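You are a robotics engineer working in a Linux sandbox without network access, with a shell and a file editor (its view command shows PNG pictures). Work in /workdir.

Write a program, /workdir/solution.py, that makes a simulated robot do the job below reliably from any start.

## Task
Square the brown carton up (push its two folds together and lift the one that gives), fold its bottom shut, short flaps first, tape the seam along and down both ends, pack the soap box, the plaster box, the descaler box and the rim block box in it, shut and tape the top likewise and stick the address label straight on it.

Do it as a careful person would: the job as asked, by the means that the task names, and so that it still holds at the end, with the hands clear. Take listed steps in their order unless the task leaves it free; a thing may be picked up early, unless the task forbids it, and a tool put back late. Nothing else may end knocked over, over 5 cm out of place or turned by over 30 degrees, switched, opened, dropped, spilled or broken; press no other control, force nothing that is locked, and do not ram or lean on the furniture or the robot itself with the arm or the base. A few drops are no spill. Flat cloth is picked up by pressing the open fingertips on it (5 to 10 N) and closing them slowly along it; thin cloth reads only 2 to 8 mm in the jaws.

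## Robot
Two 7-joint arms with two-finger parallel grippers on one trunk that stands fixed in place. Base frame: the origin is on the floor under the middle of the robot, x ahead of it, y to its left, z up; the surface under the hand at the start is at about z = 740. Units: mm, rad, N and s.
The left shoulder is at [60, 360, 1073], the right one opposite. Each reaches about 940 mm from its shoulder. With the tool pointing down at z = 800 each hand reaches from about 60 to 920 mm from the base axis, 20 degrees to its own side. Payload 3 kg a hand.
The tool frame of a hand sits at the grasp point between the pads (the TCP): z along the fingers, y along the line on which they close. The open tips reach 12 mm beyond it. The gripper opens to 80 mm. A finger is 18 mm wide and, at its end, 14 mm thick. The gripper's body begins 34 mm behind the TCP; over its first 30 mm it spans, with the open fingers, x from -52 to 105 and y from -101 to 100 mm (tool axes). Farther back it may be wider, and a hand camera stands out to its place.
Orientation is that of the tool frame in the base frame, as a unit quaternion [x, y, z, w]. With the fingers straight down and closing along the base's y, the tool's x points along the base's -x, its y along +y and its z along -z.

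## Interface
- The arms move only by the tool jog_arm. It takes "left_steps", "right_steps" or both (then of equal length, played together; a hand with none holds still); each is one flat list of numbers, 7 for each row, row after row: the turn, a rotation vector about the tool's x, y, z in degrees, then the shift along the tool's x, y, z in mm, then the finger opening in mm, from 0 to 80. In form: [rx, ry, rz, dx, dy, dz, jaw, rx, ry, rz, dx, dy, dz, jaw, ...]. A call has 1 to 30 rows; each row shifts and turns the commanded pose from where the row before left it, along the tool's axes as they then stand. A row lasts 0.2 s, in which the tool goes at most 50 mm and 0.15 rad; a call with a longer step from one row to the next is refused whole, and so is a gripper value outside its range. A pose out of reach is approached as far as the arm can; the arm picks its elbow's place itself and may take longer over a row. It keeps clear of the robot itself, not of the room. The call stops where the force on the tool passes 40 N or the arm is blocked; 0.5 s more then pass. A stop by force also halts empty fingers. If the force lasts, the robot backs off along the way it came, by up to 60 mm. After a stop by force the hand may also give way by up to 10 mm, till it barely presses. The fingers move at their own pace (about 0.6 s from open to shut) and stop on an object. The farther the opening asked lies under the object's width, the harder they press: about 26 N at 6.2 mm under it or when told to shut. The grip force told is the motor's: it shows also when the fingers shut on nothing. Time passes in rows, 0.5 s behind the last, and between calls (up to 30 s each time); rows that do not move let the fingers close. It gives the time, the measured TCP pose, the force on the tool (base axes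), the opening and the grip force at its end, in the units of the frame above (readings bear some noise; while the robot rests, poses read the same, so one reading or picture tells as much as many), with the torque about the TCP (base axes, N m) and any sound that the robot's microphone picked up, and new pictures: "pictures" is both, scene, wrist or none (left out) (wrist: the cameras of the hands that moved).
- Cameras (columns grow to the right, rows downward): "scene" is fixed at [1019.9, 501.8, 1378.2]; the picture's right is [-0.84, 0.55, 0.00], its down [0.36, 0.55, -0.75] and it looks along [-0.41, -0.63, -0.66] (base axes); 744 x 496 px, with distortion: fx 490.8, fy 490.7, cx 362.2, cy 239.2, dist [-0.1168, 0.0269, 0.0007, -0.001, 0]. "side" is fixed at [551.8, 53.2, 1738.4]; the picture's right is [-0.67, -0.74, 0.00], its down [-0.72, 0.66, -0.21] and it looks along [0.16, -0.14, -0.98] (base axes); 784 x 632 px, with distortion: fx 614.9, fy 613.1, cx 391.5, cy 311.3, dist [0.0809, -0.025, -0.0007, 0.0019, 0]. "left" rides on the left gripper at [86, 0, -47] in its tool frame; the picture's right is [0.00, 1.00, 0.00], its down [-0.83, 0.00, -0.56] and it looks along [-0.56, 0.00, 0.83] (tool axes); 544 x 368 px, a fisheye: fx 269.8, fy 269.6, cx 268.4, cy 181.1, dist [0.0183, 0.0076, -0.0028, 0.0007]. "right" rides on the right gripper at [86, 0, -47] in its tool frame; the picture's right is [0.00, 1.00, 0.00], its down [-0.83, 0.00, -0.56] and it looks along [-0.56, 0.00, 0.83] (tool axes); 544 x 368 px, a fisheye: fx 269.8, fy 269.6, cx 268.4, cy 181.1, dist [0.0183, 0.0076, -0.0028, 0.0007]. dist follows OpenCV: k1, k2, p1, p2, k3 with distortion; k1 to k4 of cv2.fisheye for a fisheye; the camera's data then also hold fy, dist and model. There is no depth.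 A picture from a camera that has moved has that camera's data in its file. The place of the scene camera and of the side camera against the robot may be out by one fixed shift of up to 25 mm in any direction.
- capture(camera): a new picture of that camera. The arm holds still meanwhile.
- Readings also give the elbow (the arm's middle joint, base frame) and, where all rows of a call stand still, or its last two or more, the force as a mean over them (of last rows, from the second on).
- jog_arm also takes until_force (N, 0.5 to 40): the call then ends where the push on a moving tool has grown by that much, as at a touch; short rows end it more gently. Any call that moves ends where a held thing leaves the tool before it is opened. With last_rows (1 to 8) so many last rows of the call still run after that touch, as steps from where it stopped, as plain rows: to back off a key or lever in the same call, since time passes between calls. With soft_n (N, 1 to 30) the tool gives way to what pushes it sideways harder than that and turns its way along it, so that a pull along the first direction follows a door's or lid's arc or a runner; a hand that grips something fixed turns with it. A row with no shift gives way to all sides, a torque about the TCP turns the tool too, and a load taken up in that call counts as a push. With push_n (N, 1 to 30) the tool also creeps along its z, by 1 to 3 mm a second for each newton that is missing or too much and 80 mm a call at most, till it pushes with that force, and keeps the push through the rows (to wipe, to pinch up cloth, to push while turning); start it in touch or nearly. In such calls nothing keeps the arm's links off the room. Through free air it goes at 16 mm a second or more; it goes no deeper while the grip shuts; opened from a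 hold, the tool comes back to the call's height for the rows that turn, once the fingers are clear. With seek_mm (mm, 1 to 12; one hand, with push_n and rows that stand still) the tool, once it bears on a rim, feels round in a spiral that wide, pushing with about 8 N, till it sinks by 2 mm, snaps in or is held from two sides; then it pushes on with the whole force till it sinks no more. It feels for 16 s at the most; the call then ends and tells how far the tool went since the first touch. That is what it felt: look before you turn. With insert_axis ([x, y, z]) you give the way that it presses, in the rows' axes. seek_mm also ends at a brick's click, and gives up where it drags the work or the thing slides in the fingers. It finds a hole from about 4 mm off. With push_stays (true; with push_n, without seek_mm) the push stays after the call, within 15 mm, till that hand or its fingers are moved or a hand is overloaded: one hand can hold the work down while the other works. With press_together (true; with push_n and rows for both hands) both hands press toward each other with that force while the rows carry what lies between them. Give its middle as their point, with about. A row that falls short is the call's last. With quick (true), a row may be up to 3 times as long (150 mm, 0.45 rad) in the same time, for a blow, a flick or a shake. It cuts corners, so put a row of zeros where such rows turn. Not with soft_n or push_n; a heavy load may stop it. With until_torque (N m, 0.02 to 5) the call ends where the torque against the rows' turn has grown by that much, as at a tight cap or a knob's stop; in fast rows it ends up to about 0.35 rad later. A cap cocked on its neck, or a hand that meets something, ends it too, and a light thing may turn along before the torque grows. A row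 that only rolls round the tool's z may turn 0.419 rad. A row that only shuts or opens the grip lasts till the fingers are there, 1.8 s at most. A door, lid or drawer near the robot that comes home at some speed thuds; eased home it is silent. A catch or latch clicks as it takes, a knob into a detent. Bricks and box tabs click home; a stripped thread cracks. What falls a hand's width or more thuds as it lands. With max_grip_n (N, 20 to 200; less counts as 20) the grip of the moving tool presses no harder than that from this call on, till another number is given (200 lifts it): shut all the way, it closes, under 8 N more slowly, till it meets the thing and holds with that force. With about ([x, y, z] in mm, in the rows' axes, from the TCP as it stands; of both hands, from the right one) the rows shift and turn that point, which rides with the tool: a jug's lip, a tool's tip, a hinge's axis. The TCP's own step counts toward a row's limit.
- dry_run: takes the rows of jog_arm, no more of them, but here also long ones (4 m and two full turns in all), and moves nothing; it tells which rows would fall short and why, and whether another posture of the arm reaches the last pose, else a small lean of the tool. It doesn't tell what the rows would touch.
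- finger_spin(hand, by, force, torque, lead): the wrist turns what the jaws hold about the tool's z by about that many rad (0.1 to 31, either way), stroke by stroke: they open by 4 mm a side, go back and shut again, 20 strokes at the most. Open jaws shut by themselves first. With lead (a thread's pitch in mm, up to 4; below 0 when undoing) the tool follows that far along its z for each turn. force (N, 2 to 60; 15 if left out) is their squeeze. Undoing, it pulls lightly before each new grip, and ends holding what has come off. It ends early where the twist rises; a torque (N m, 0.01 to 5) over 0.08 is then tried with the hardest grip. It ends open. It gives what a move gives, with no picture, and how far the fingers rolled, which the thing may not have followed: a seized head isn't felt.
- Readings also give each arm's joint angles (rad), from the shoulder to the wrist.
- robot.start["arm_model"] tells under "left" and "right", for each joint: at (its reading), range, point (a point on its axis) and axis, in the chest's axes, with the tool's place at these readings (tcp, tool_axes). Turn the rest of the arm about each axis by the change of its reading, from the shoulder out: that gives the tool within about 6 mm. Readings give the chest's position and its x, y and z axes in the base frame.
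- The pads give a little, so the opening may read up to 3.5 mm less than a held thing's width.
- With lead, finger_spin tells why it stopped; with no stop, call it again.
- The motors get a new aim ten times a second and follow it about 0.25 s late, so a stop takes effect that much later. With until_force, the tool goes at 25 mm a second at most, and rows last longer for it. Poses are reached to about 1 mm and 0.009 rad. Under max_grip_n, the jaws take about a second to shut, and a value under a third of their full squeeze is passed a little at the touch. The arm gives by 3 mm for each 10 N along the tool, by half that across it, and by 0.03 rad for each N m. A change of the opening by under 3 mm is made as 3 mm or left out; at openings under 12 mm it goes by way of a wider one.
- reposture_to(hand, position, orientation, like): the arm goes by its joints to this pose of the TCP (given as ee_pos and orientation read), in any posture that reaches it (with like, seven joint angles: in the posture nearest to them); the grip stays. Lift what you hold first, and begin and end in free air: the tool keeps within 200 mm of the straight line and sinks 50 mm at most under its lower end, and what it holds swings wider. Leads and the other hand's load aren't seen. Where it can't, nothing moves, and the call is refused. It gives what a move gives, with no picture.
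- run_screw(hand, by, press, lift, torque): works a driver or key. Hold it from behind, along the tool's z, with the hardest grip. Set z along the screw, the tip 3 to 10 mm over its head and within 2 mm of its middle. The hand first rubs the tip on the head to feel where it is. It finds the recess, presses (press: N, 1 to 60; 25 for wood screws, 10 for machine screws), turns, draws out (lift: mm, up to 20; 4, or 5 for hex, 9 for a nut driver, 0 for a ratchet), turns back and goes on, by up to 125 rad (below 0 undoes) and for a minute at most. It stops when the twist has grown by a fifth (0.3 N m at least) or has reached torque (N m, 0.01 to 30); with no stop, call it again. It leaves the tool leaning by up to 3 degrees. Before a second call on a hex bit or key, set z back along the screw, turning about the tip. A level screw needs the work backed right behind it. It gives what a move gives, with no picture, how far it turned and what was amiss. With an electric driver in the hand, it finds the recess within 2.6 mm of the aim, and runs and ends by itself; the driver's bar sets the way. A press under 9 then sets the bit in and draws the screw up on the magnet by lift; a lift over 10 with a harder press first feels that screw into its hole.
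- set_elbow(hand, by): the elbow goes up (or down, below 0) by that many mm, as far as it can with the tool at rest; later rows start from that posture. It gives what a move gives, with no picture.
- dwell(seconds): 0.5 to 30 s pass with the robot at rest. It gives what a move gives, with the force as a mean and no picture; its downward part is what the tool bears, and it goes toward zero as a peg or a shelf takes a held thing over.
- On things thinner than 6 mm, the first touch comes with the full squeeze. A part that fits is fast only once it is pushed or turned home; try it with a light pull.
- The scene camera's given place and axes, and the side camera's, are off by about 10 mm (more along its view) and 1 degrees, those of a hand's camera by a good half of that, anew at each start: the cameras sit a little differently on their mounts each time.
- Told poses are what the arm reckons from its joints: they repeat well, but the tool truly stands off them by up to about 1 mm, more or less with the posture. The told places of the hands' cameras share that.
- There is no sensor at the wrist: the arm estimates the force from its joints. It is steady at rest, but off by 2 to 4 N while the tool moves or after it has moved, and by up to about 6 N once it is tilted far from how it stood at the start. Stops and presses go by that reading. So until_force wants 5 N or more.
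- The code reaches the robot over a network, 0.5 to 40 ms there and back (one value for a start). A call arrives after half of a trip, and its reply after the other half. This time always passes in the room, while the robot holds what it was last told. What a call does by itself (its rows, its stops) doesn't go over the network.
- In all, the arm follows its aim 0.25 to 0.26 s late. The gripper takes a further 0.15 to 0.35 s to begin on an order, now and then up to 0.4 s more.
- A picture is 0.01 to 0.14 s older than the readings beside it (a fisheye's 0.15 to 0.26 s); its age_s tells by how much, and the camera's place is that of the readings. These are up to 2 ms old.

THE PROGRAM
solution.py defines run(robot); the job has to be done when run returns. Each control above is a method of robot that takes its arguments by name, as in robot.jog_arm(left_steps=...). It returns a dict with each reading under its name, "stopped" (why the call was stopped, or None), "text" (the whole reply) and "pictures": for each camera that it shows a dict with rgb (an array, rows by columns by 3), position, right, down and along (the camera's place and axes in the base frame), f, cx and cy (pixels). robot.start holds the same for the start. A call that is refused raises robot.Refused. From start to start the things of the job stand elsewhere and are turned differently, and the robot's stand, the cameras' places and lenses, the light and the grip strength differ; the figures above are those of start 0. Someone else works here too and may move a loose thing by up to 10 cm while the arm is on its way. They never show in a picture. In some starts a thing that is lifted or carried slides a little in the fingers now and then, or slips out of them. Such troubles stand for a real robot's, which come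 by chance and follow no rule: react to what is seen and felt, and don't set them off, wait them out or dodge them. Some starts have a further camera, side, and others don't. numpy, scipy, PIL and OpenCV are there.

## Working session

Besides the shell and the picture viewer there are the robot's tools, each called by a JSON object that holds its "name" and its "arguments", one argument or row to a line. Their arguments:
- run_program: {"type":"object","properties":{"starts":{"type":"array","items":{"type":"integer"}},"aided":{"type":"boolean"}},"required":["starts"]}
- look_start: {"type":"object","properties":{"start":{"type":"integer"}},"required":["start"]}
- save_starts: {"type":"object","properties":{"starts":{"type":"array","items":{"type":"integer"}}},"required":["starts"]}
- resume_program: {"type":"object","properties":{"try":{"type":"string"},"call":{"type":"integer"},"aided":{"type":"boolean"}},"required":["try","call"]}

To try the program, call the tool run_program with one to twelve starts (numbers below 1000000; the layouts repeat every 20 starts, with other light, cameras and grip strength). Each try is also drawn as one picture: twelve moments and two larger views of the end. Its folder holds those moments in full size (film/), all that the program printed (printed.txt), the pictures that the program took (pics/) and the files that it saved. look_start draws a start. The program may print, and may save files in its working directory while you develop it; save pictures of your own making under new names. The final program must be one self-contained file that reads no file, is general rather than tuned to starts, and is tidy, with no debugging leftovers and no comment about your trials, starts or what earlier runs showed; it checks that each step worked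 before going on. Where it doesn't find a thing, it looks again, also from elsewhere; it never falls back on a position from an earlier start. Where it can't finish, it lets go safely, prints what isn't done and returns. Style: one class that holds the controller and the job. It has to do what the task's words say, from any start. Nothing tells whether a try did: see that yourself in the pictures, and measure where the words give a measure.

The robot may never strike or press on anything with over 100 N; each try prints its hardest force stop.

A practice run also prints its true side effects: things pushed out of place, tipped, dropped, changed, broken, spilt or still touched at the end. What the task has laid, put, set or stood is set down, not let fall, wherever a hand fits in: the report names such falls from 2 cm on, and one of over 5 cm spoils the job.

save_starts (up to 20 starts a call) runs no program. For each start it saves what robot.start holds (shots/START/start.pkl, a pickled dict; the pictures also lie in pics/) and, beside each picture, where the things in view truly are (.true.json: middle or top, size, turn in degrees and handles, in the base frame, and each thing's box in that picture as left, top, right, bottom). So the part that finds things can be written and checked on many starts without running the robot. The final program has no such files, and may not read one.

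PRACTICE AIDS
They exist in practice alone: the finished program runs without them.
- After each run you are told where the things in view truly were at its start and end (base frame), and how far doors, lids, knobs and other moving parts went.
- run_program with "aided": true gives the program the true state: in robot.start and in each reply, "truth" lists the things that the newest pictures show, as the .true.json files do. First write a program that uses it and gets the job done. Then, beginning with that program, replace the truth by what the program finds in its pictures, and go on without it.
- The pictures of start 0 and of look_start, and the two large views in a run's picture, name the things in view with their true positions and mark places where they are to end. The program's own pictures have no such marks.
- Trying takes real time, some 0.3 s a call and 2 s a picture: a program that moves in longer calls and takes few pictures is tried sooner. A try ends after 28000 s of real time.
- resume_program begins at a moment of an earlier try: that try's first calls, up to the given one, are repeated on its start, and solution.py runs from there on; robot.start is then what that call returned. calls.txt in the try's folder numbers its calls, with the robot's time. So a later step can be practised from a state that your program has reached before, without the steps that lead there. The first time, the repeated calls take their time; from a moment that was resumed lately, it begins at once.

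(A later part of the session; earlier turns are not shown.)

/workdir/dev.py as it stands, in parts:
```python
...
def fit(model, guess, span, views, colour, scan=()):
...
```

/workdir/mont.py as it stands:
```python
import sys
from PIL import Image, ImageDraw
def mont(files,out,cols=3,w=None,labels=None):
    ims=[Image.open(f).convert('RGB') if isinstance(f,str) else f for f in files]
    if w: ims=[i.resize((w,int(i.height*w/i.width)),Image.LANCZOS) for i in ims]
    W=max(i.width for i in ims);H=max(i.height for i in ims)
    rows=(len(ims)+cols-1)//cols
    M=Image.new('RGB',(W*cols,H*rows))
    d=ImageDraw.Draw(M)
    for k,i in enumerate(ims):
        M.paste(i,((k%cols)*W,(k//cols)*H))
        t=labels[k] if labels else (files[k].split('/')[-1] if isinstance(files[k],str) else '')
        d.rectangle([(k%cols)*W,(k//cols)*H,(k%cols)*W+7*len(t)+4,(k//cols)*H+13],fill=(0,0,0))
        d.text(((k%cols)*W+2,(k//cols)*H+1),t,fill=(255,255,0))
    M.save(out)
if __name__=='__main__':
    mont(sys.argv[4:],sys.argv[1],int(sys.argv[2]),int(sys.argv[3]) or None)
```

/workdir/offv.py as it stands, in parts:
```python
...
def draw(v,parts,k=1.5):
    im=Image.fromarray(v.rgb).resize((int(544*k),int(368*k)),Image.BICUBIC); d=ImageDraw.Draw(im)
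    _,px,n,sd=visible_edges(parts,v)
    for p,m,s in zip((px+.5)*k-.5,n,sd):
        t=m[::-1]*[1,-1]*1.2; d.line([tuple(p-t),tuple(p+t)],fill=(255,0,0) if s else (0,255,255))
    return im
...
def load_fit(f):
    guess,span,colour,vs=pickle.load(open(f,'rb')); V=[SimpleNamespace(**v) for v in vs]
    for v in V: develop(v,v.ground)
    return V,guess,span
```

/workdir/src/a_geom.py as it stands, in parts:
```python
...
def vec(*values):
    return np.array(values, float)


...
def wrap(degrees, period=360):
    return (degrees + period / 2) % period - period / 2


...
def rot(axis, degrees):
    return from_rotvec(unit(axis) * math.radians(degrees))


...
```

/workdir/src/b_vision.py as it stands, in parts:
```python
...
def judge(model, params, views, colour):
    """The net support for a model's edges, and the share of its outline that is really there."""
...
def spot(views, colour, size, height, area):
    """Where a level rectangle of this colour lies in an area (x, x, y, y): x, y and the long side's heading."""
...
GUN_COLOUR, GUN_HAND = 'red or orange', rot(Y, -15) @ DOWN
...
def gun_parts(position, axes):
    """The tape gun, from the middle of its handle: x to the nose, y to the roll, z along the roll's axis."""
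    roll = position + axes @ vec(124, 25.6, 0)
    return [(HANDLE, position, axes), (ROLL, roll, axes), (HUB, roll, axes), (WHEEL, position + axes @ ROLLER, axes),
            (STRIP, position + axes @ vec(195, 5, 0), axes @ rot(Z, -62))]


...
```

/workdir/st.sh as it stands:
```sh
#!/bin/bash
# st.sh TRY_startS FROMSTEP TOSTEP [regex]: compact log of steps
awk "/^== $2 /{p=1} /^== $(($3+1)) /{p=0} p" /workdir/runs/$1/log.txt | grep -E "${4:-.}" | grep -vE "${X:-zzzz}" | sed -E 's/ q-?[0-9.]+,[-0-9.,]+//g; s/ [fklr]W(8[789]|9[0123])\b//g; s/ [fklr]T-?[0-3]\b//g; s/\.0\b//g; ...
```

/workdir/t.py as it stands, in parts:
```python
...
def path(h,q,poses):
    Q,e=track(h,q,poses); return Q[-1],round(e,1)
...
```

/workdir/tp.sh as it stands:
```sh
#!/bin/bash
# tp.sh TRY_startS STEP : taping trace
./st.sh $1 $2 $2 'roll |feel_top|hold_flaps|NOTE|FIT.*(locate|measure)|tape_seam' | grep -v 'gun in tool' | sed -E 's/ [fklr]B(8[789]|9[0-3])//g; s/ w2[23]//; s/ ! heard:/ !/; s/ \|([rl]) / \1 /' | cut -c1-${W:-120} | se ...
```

```bash
cd /workdir && sed -i "s/'roll |feel_top/'roll:|feel_top/" tp.sh && sed -i 's/s\/ TR\/\//s\/ TR\\b\/\//' st.sh && ./tp.sh 078_start2 4 24,46; echo; ./tp.sh 078_start3 4 22,44; echo;  ./tp.sh 078_start5 4 22,48
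```

```text
121 tape_seam l 675,-129,944 F0,-2,12 w80 h164 c=681.5,-180.5
122 roll r 528,-132,1098 F6,-5,6 ! rip, rip, rip, rip h164 c=681.5,-180.5
123 roll r 468,-113,1081 F7,-6,3 ! rip h164 c=681.5,-181
124 roll r 390,-87,1026 F6,-5,-5 h164 c=681.5,-181
125 roll r 402,-91,1027 F5,-5,-6 ! rip h-179 c=709,-163
126 roll r 402,-91,1014 F4,-6,-8 h-179 c=709.5,-162
127 roll r 402,-91,1005 F6,-5,-7 ! rip h-179 c=710,-161.5
128 roll r 402,-91,997 F7,-5,-5 h-178 c=710.5,-161
129 roll r 402,-90,989 F5,-6,-5 h-178 c=711,-161
130 roll r 425,-98,994 F5,-4,-7 h-178 c=711,-161
131 roll r 445,-105,1020 F5,-6,-8 h-178 c=711,-161
132 roll r 469,-113,1040 F4,-4,-6 h-178 c=711,-161
133 roll r 496,-122,1057 F4,-4,-7 ! snap h-178 c=711,-161
134 roll r 435,-102,1077 F5,-4,-7 h-178 c=711,-161
135 roll r 515,-339,1224 F5,-3,-5 h-178 c=711,-161
136 tape_seam l 675,-129,1019 F2,-2,1 w80 h-178 c=711,-161
  FIT15 locate 692.6,-180.1,-17.3,91.2,88.5,90,90,90 q0.20 h-178 c=711,-161
  NOTE TROUBLE the carton is not where it should be
166 roll r 787,-284,1220 F5,-4,-5 h-178 c=711,-161
167 roll r 827,-229,1212 F4,-6,-5 h-178 c=711,-161
  FIT19 measure_gun red or orange -1.5,0.4,0.4,0.2,-0.4,0.7 q0.80 red tape gun=849,-240,1171/-19 
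171 hold_flaps l 628,-166,1071 F-1,0,1 w80 h-178 c=711,-161
172 hold_flaps l 628,-166,1070 F-1,-0,1 w80 h-178 c=711,-161

115 roll r 686,-185,1132 F2,-1,11 ! rip, rip, rip h159 c=685.5,-188
116 tape_seam l 624,-165,969 F-1,-2,0 w21 h159 c=685.5,-188
117 tape_seam l 678,-132,963 F0,0,-2 w80 h159 c=685.5,-187.5
118 tape_seam l 678,-130,944 F-2,-1,8 w80 h159 c=685.5,-187.5
119 roll r 528,-122,1103 F3,-1,10 ! rip, rip, rip h159 c=685.5,-187.5
120 roll r 470,-100,1086 F2,-1,5 ! rip, rip h159 c=685.5,-187.5
121 roll r 392,-69,1031 F2,-1,-3 h159 c=685.5,-187.5
122 roll r 403,-73,1030 F1,-0,-3 h161 c=703,-192.5
123 roll r 403,-73,1031 F1,-1,-4 h162 c=708.5,-194.5
124 roll r 404,-73,1019 F2,-1,-4 h162 c=708.5,-194.5
125 roll r 404,-72,1018 F2,-1,-3 h162 c=709.5,-195
126 roll r 403,-73,1010 F2,-0,-3 h162 c=709.5,-195
127 roll r 403,-73,1009 F2,-2,-4 h162 c=709.5,-195
128 roll r 403,-73,1001 F2,-2,-5 h162 c=709.5,-195
129 roll r 403,-73,1002 F1,-2,-4 h162 c=710.5,-195.5
130 roll r 403,-74,993 F2,0,-3 h162 c=710.5,-195.5
131 roll r 404,-74,993 F2,-1,-4 h162 c=710.5,-195.5
132 roll r 426,-81,998 F0,-1,-4 h162 c=710.5,-195.5
133 roll r 447,-89,1024 F2,-0,-3 h162 c=710.5,-195.5
134 roll r 470,-99,1046 F1,-0,-3 h162 c=710.5,-195.5
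135 roll r 497,-110,1062 F0,0,-5 h162 c=710.5,-195.5
136 roll r 438,-86,1082 F1,-1,-4 h162 c=710.5,-195.5
137 roll r 504,-328,1229 F1,0,-3 ! snap h162 c=710.5,-195.5

118 tape_seam l 624,-166,968 F3,-1,-2 w25 h159 c=685.5,-187
119 tape_seam l 678,-131,961 F2,-2,-2 w80 h159 c=685.5,-186.5
120 tape_seam l 679,-130,943 F2,-2,6 w80 h159 c=685.5,-186.5
121 roll r 527,-123,1103 F1,-1,6 ! rip, rip, rip h159 c=685.5,-186
122 roll r 468,-100,1086 F1,-1,2 ! rip, rip h159 c=685.5,-186
123 roll r 391,-69,1031 F0,-2,-3 h159 c=685.5,-186
124 roll r 402,-73,1031 F0,-2,-4 h161 c=703.5,-192
125 roll r 402,-74,1030 F1,-1,-5 h162 c=709.5,-193.5
126 roll r 402,-74,1018 F-0,-1,-5 h162 c=709.5,-193.5
127 roll r 403,-74,1019 F-1,-1,-4 h162 c=710.5,-194
128 roll r 401,-73,1010 F0,-1,-5 h162 c=710.5,-194
129 roll r 402,-73,1010 F-1,-1,-4 h162 c=710.5,-194
130 roll r 402,-73,1002 F2,-2,-5 h162 c=710.5,-194
131 roll r 402,-74,1001 F0,-1,-5 h162 c=710.5,-194
132 roll r 402,-73,994 F0,-1,-5 h162 c=710.5,-194
133 roll r 402,-73,993 F0,-0,-5 h162 c=710.5,-194
134 roll r 425,-82,999 F-1,0,-5 h162 c=710.5,-194
135 roll r 444,-90,1024 F-1,0,-6 h162 c=710.5,-194
136 roll r 468,-100,1046 F-0,-1,-5 h162 c=710.5,-194
137 roll r 496,-110,1063 F-1,-0,-4 h162 c=710.5,-194
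138 roll r 436,-87,1083 F-0,-2,-5 ! snap h162 c=710.5,-194
139 roll r 504,-329,1231 F1,-0,-5 h162 c=710.5,-194
140 tape_seam l 679,-130,1019 F2,-2,-2 w80 h162 c=710.5,-194
  FIT15 locate 711.1,-194.5,-17.8,88.2,89.8,90,90.2,90 q0.86 h162 c=710.5,-194
  NOTE contrast 22.5,23.2,22.1,22.4,22.7,21.5,21.2,22,23.3,24.3,24.8,24.1,23.3,22.9,23,21.6,19.9,17.3
  NOTE contrast 0.4,0.9,0.9,1.5,0.9,1.1,0.7,0.6,0.2,0.5,0.5,0.2,0.4,0.7,0.3,0.4,0.9,1.2
  NOTE contrast 50.8,48.5,0,48.5,46.5,44.3,43.6,42.2,39.6,37.8,35.4,33.8,31.9,32.9
```

```bash
cd /workdir && grep -hE "FIT.*locate" runs/078_start*/log.txt | awk '{print $1, $4}' | head -0; for s in 0 1 2 3 4 5 6 8; do echo -n "$s: "; awk '/^== 2 /{p=1} /^== 5 /{p=0} p' runs/078_start$s/log.txt | grep -E 'FIT.*locate' | sed -E 's/.* q([0-9.]+) .*fw=[-0-9,]+\/([-0-9]+)\/[0-9]+ c=([0-9]+)[.0-9]*,(-[0-9]+).*/\3,\4,\2/; s/.*FIT.*/-/' | tr '\n' ' '; echo; done; W=230 ./st.sh 078_start4 2 2 | cut -c1-230 | head -16
```

```text
0: 686,-177,163 686,-177,163 687,-180,161 687,-180,161 692,-181,161 691,-182,157 690,-182,158 689,-183,159 702,-175,166 
1: 693,-177,161 693,-177,161 692,-179,159 692,-179,159 696,-182,159 694,-183,156 691,-185,158 690,-185,158 696,-181,162 
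2: 687,-177,163 687,-177,163 687,-178,161 687,-178,161 692,-182,161 692,-180,159 690,-181,160 687,-184,162 711,-161,-178 711,-161,-178 
3: 691,-178,161 691,-178,161 688,-178,160 688,-178,160 693,-180,160 690,-183,156 688,-185,158 686,-188,158 710,-195,162 
4: 687,-176,163 687,-176,163 679,-151,152 679,-151,152 675,-150,151 675,-150,151 675,-151,151 672,-154,147 670,-154,149 669,-154,150 671,-152,150 671,-152,150 
5: 688,-177,162 688,-177,162 688,-179,161 688,-179,161 691,-182,161 688,-185,157 687,-186,158 687,-187,158 710,-194,162 710,-194,162 710,-194,162 
6: 689,-177,163 689,-177,163 688,-179,161 688,-179,161 688,-182,161 687,-182,159 684,-182,161 683,-186,162 704,-169,177 
8: 688,-175,162 688,-175,162 687,-176,160 687,-176,160 691,-179,160 688,-180,156 687,-182,158 687,-183,158 691,-180,161 
== 2 fold the short bottom flaps
52 fold_short_flaps |l 697,13,1096 F0,-2,-1 w80 |r 686,-367,1097 F2,-2,-1 w80 fB0 kB0 lB0 rB0 kW99 lW81 rW81 h163 c=687.5,-176.5
53 fold_short_flaps |l 697,12,1096 F-0,-2,-1 w80 |r 686,-367,1098 F1,-2,-1 w80 fB0 kB0 lB0 rB0 kW99 lW81 rW81 h163 c=687.5,-176.5
  FIT3 locate 684.8,-178.5,-15.6,80.1,-3.3,-3.6,0.8,-0.8 q0.85 fB0 kB0 lB0 rB0 kW99 lW81 rW81 h163 c=687.5,-176.5
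54 fold_short_flaps |l 489,-151,1048 F0,1,2 w80 |r 863,-200,1049 F-0,-2,-1 w66 fB0 kB0 lB0 rB0 kW99 lW81 rW81 h163 c=687.5,-176.5
55 fold_short_flaps |l 489,-151,1048 F0,1,2 w80 |r 863,-201,1050 F-0,-2,-1 w66 fB0 kB0 lB0 rB0 kW99 lW81 rW81 h163 c=687.5,-176.5
  FIT4 locate 687.3,-179.2,-16.5,81,-0.9,-3.8,4.2,0.8 q0.70 fB0 kB0 lB0 rB0 kW99 lW81 rW81 h163 c=687.5,-176.5
56 fold_short_flaps |l 492,-149,978 F1,-0,-0 w80 |r 863,-205,1013 F1,-0,19 w65 fB0 kB0 lB-0 rB0 kW99 lW81 rW81 h163 c=687.5,-178
57 fold_short_flaps |l 550,-165,901 F3,-4,5 w80 |r 814,-189,922 F0,-1,6 w66 fB-0 kB0 lB122 rB142 h163 c=694,-180.5
58 fold_short_flaps |l 555,-167,923 F1,-2,0 w80 |r 807,-187,949 F1,-1,-1 w66 ! left hand out of reach, approached as far as the arm can: row 3 (row 3: the arm would meet the other arm; short by 5 mm and 0 rad) fB-0 kB0 lB87 rB101 
  NOTE TROUBLE a pose was out of reach
59 withdraw |l 550,-166,939 F-0,-1,-0 w80 ! left hand out of reach, approached as far as the arm can: row 3 (row 3: the arm would meet the other arm; short by 15 mm and 0 rad) fB-0 kB0 lB88 rB74 h162 c=686.5,-179.5
60 withdraw |r 802,-186,1030 F1,-1,-2 w66 fB-0 kB0 lB62 rB75 h162 c=686.5,-179.5
61 rest |l 600,90,1060 F0,-2,1 w80 |r 599,-420,1058 F1,-1,-0 w80 fB-1 kB-0 lB62 rB75 h152 c=679.5,-151
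62 rest |r 600,-420,1060 F1,-0,-0 w80 fB-1 kB-0 lB62 rB75 h152 c=679.5,-151
63 fold_short_flaps |l 681,11,1097 F1,-3,-1 w80 |r 694,-368,1097 F1,-0,-4 w80 fB-1 kB-0 lB62 rB75 h152 c=679.5,-151
```

```bash
cd /workdir && grep -h "fold_short_flaps" runs/078_start*/log.txt | grep -E '\|l [0-9]+,-?[0-9]+,(9[78][0-9]|89[0-9]) ' | sed -E 's/ q-?[0-9.]+,[-0-9.,]+//g; s/ TR.*//; s/.*:[0-9]+ //' | head -14; ./st.sh 078_start1 13 13 'return_gun|withdraw|FIT.*gun|gun in' | sed -E 's/ [fklr][BT]-?[0-9]+//g' | tail -9; ls runs/078_start1/*.png | tail -6; python3 mont.py /tmp/m.png 3 544 $(ls runs/078_start1/fit*.png | tail -3)
```

```text
|l 492,-145,978 F0,-1,0 w80 |r 862,-203,1012 F-1,0,22 w65
|l 497,-105,894 F-0,1,1 w80 |r 865,-191,916 F-2,1,6 w66
|l 498,-138,978 F2,-0,-0 w80 |r 866,-210,1012 F-0,1,19 w65
|l 496,-109,894 F1,0,0 w80 |r 865,-187,916 F-1,-0,4 w66
|l 492,-143,978 F-0,0,0 w80 |r 863,-203,1013 F1,-2,18 w65
|l 497,-136,978 F-1,0,1 w80 |r 866,-208,1012 F0,3,19 w66
|l 492,-149,978 F1,-0,-0 w80 |r 863,-205,1013 F1,-0,19 w65
|l 494,-84,978 F0,0,1 w80 |r 847,-214,999 F1,-1,-1 w66
|l 546,-113,899 F2,-1,3 w80 |r 800,-189,921 F0,-1,6 w66
|l 493,-142,978 F0,0,1 w80 |r 863,-207,1013 F1,-0,21 w65
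|l 494,-141,978 F2,1,-2 w80 |r 864,-204,1013 F0,-1,20 w65
|l 494,-108,894 F0,1,-0 w80 |r 863,-188,916 F1,-2,4 w66
|l 491,-142,978 F-0,1,-0 w80 |r 862,-206,1012 F1,1,20 w65
|l 495,-107,894 F-1,1,1 w80 |r 864,-185,916 F0,-1,3 w66
355 return_gun |r 707,-552,987 F-1,1,-4 w22 h-20 c=702.5,-159
356 return_gun STOP:row 8 (right hand): the held thing left the tool|r 741,-611,847 F1,-0,-0 w0 h-20 c=702.5,-159
357 withdraw |l 682,-84,1030 F-0,-2,-3 w79 h-20 c=702.5,-159
358 withdraw |r 734,-613,1030 F-1,1,-1 w0 h-20 c=702.5,-159
  FIT72 find_gun red or orange 692.9,-654.5,24 q0.29 red tape gun=776,-624,786/26 
  FIT73 find_gun red or orange 692.6,-654.4,-157.1 q0.26 red tape gun=776,-624,786/26 
  FIT74 take_gun red or orange 691.9,-666.5,24.5 q0.16 red tape gun=776,-624,786/26 
367 withdraw |l 600,90,1080 F1,-1,0 w79 h-20 c=702.5,-159
368 withdraw |r 727,-640,1030 F0,0,-0 w60 h-20 c=702.5,-159
runs/078_start1/fit071_0.png
runs/078_start1/fit072_0.png
runs/078_start1/fit072_1.png
runs/078_start1/fit073_0.png
runs/078_start1/fit073_1.png
runs/078_start1/fit074_0.png
```

View /tmp/m.png

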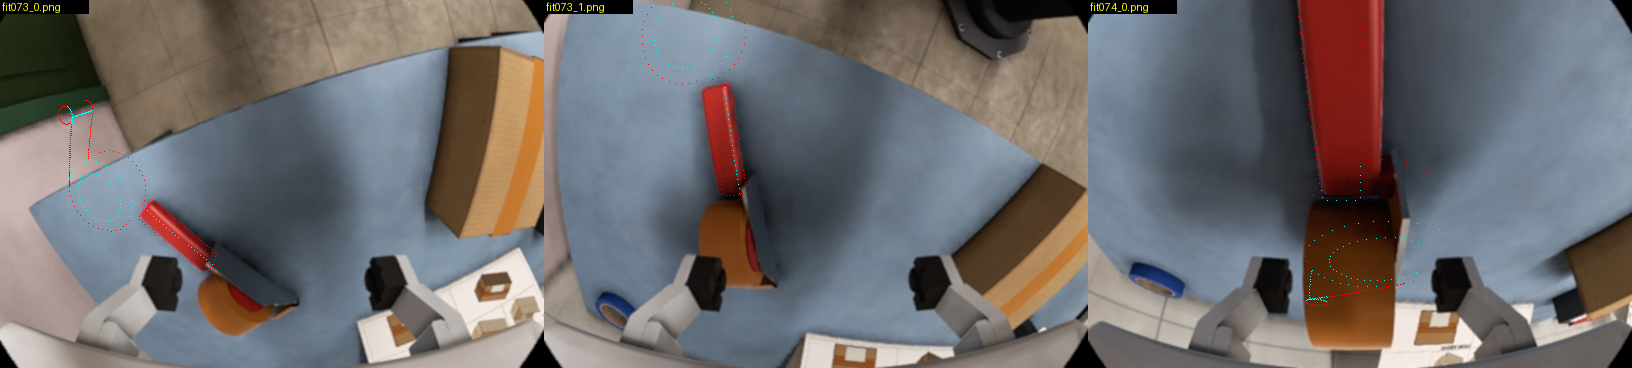

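```bash
cd /workdir && grep -h "out of reach" runs/078_start4/calls.txt runs/078_start4/printed.txt | head -3 | cut -c1-400; grep -h "\[58\]" runs/078_start4/log.txt | sed 's/.* ! //; s/ TR.*//'; grep -rhoE "out of reach, approached.{0,330}" runs/0[1-3]*/printed.txt runs/0[1-3]*/log.txt 2>/dev/null | awk '{print length($0), $0}' | sort -rn | head -2 | cut -c1-420
cat > /tmp/t3.py <<'E'
import sys; sys.path.insert(0,'/workdir')
from offv import *
STANCES=[(29,np.eye(3)),(18,rot(Y,-7)@rot(X,90)),(32,rot(Y,-20)@rot(X,-90))]
def gm(h,R): return lambda p: gun_parts(vec(p[0],p[1],740+h),rot(Z,p[2])@R)
ims=[]
for r in ('078_start1/fit072','078_start2/fit009'):
    V,g,span=load_fit(f'/workdir/runs/{r}.pkl')
    for h,R in STANCES:
        guess=spot(V,'red',(128,24),740+h+11,(560,1000,-800,-380))
        for t in (0,180):
            t0=time.time(); p,q=fit(gm(h,R),guess-(0,0,t),(12,12,8),V,GUN_COLOUR); print(r,h,t,p,round(q,2),round(judge(gm(h,R),p,V,GUN_COLOUR)[0]),round(time.time()-t0,1))
            if h==18 and abs(wrap(p[2]))<90 and '072' in r: ims+=[draw(v,gm(h,R)(p),1) for v in V]
mont(ims,'/tmp/m.png',2)
E
python3 /tmp/t3.py
```

```text
Trouble: a pose was out of reach
Trouble: a pose was out of reach
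Trouble: a pose was out of reach
left hand out of reach, approached as far as the arm can: row 3 (row 3: the arm would meet the other arm; short by 5.0 mm and 0.0 rad)
354 out of reach, approached as far as the arm can: row 7 (row 7: the arm would meet the other arm; short by 6.0 mm and 0.0 rad)', 'right_ee_pos: [805.6, -244.2, 983.8]', 'right_orientation: [0.814, 0.576, 0.042, 0.058]', 'right_ft_force: [5.3, -1.8, 0.8]', 'right_torque: [0.08, 0.04, -0.15]', 'right_gripper_width: 34.6', 'right_finger_force: 0.1', 'right_
126 out of reach, approached as far as the arm can: row 15 (row 15: the arm would meet the other arm; short by 3.0 mm and 0.0 rad)
078_start1/fit072 29 0 [ 692.92 -654.52   24.02] 0.29 -30 0.1
078_start1/fit072 29 180 [ 692.65 -654.4  -157.09] 0.26 -56 0.2
078_start1/fit072 18 0 [ 697.45 -660.58   26.09] 0.45 53 0.2
078_start1/fit072 18 180 [ 696.94 -660.92 -159.72] 0.27 -45 0.1
078_start1/fit072 32 0 [ 696.33 -661.66   23.49] 0.32 -2 0.1
078_start1/fit072 32 180 [ 692.32 -656.65 -165.28] 0.23 -77 0.1
078_start2/fit009 29 0 [ 700.46 -616.68   10.01] 0.83 282 0.1
078_start2/fit009 29 180 [ 701.35 -616.59 -170.25] 0.3 -22 0.1
078_start2/fit009 18 0 [ 703.39 -622.     11.94] 0.22 -78 0.1
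078_start2/fit009 18 180 [ 708.82 -622.36 -172.75] 0.17 -90 0.1
078_start2/fit009 32 0 [ 699.58 -612.72   22.94] 0.18 -101 0.1
078_start2/fit009 32 180 [ 695.8  -621.25 -172.52] 0.15 -126 0.1
```

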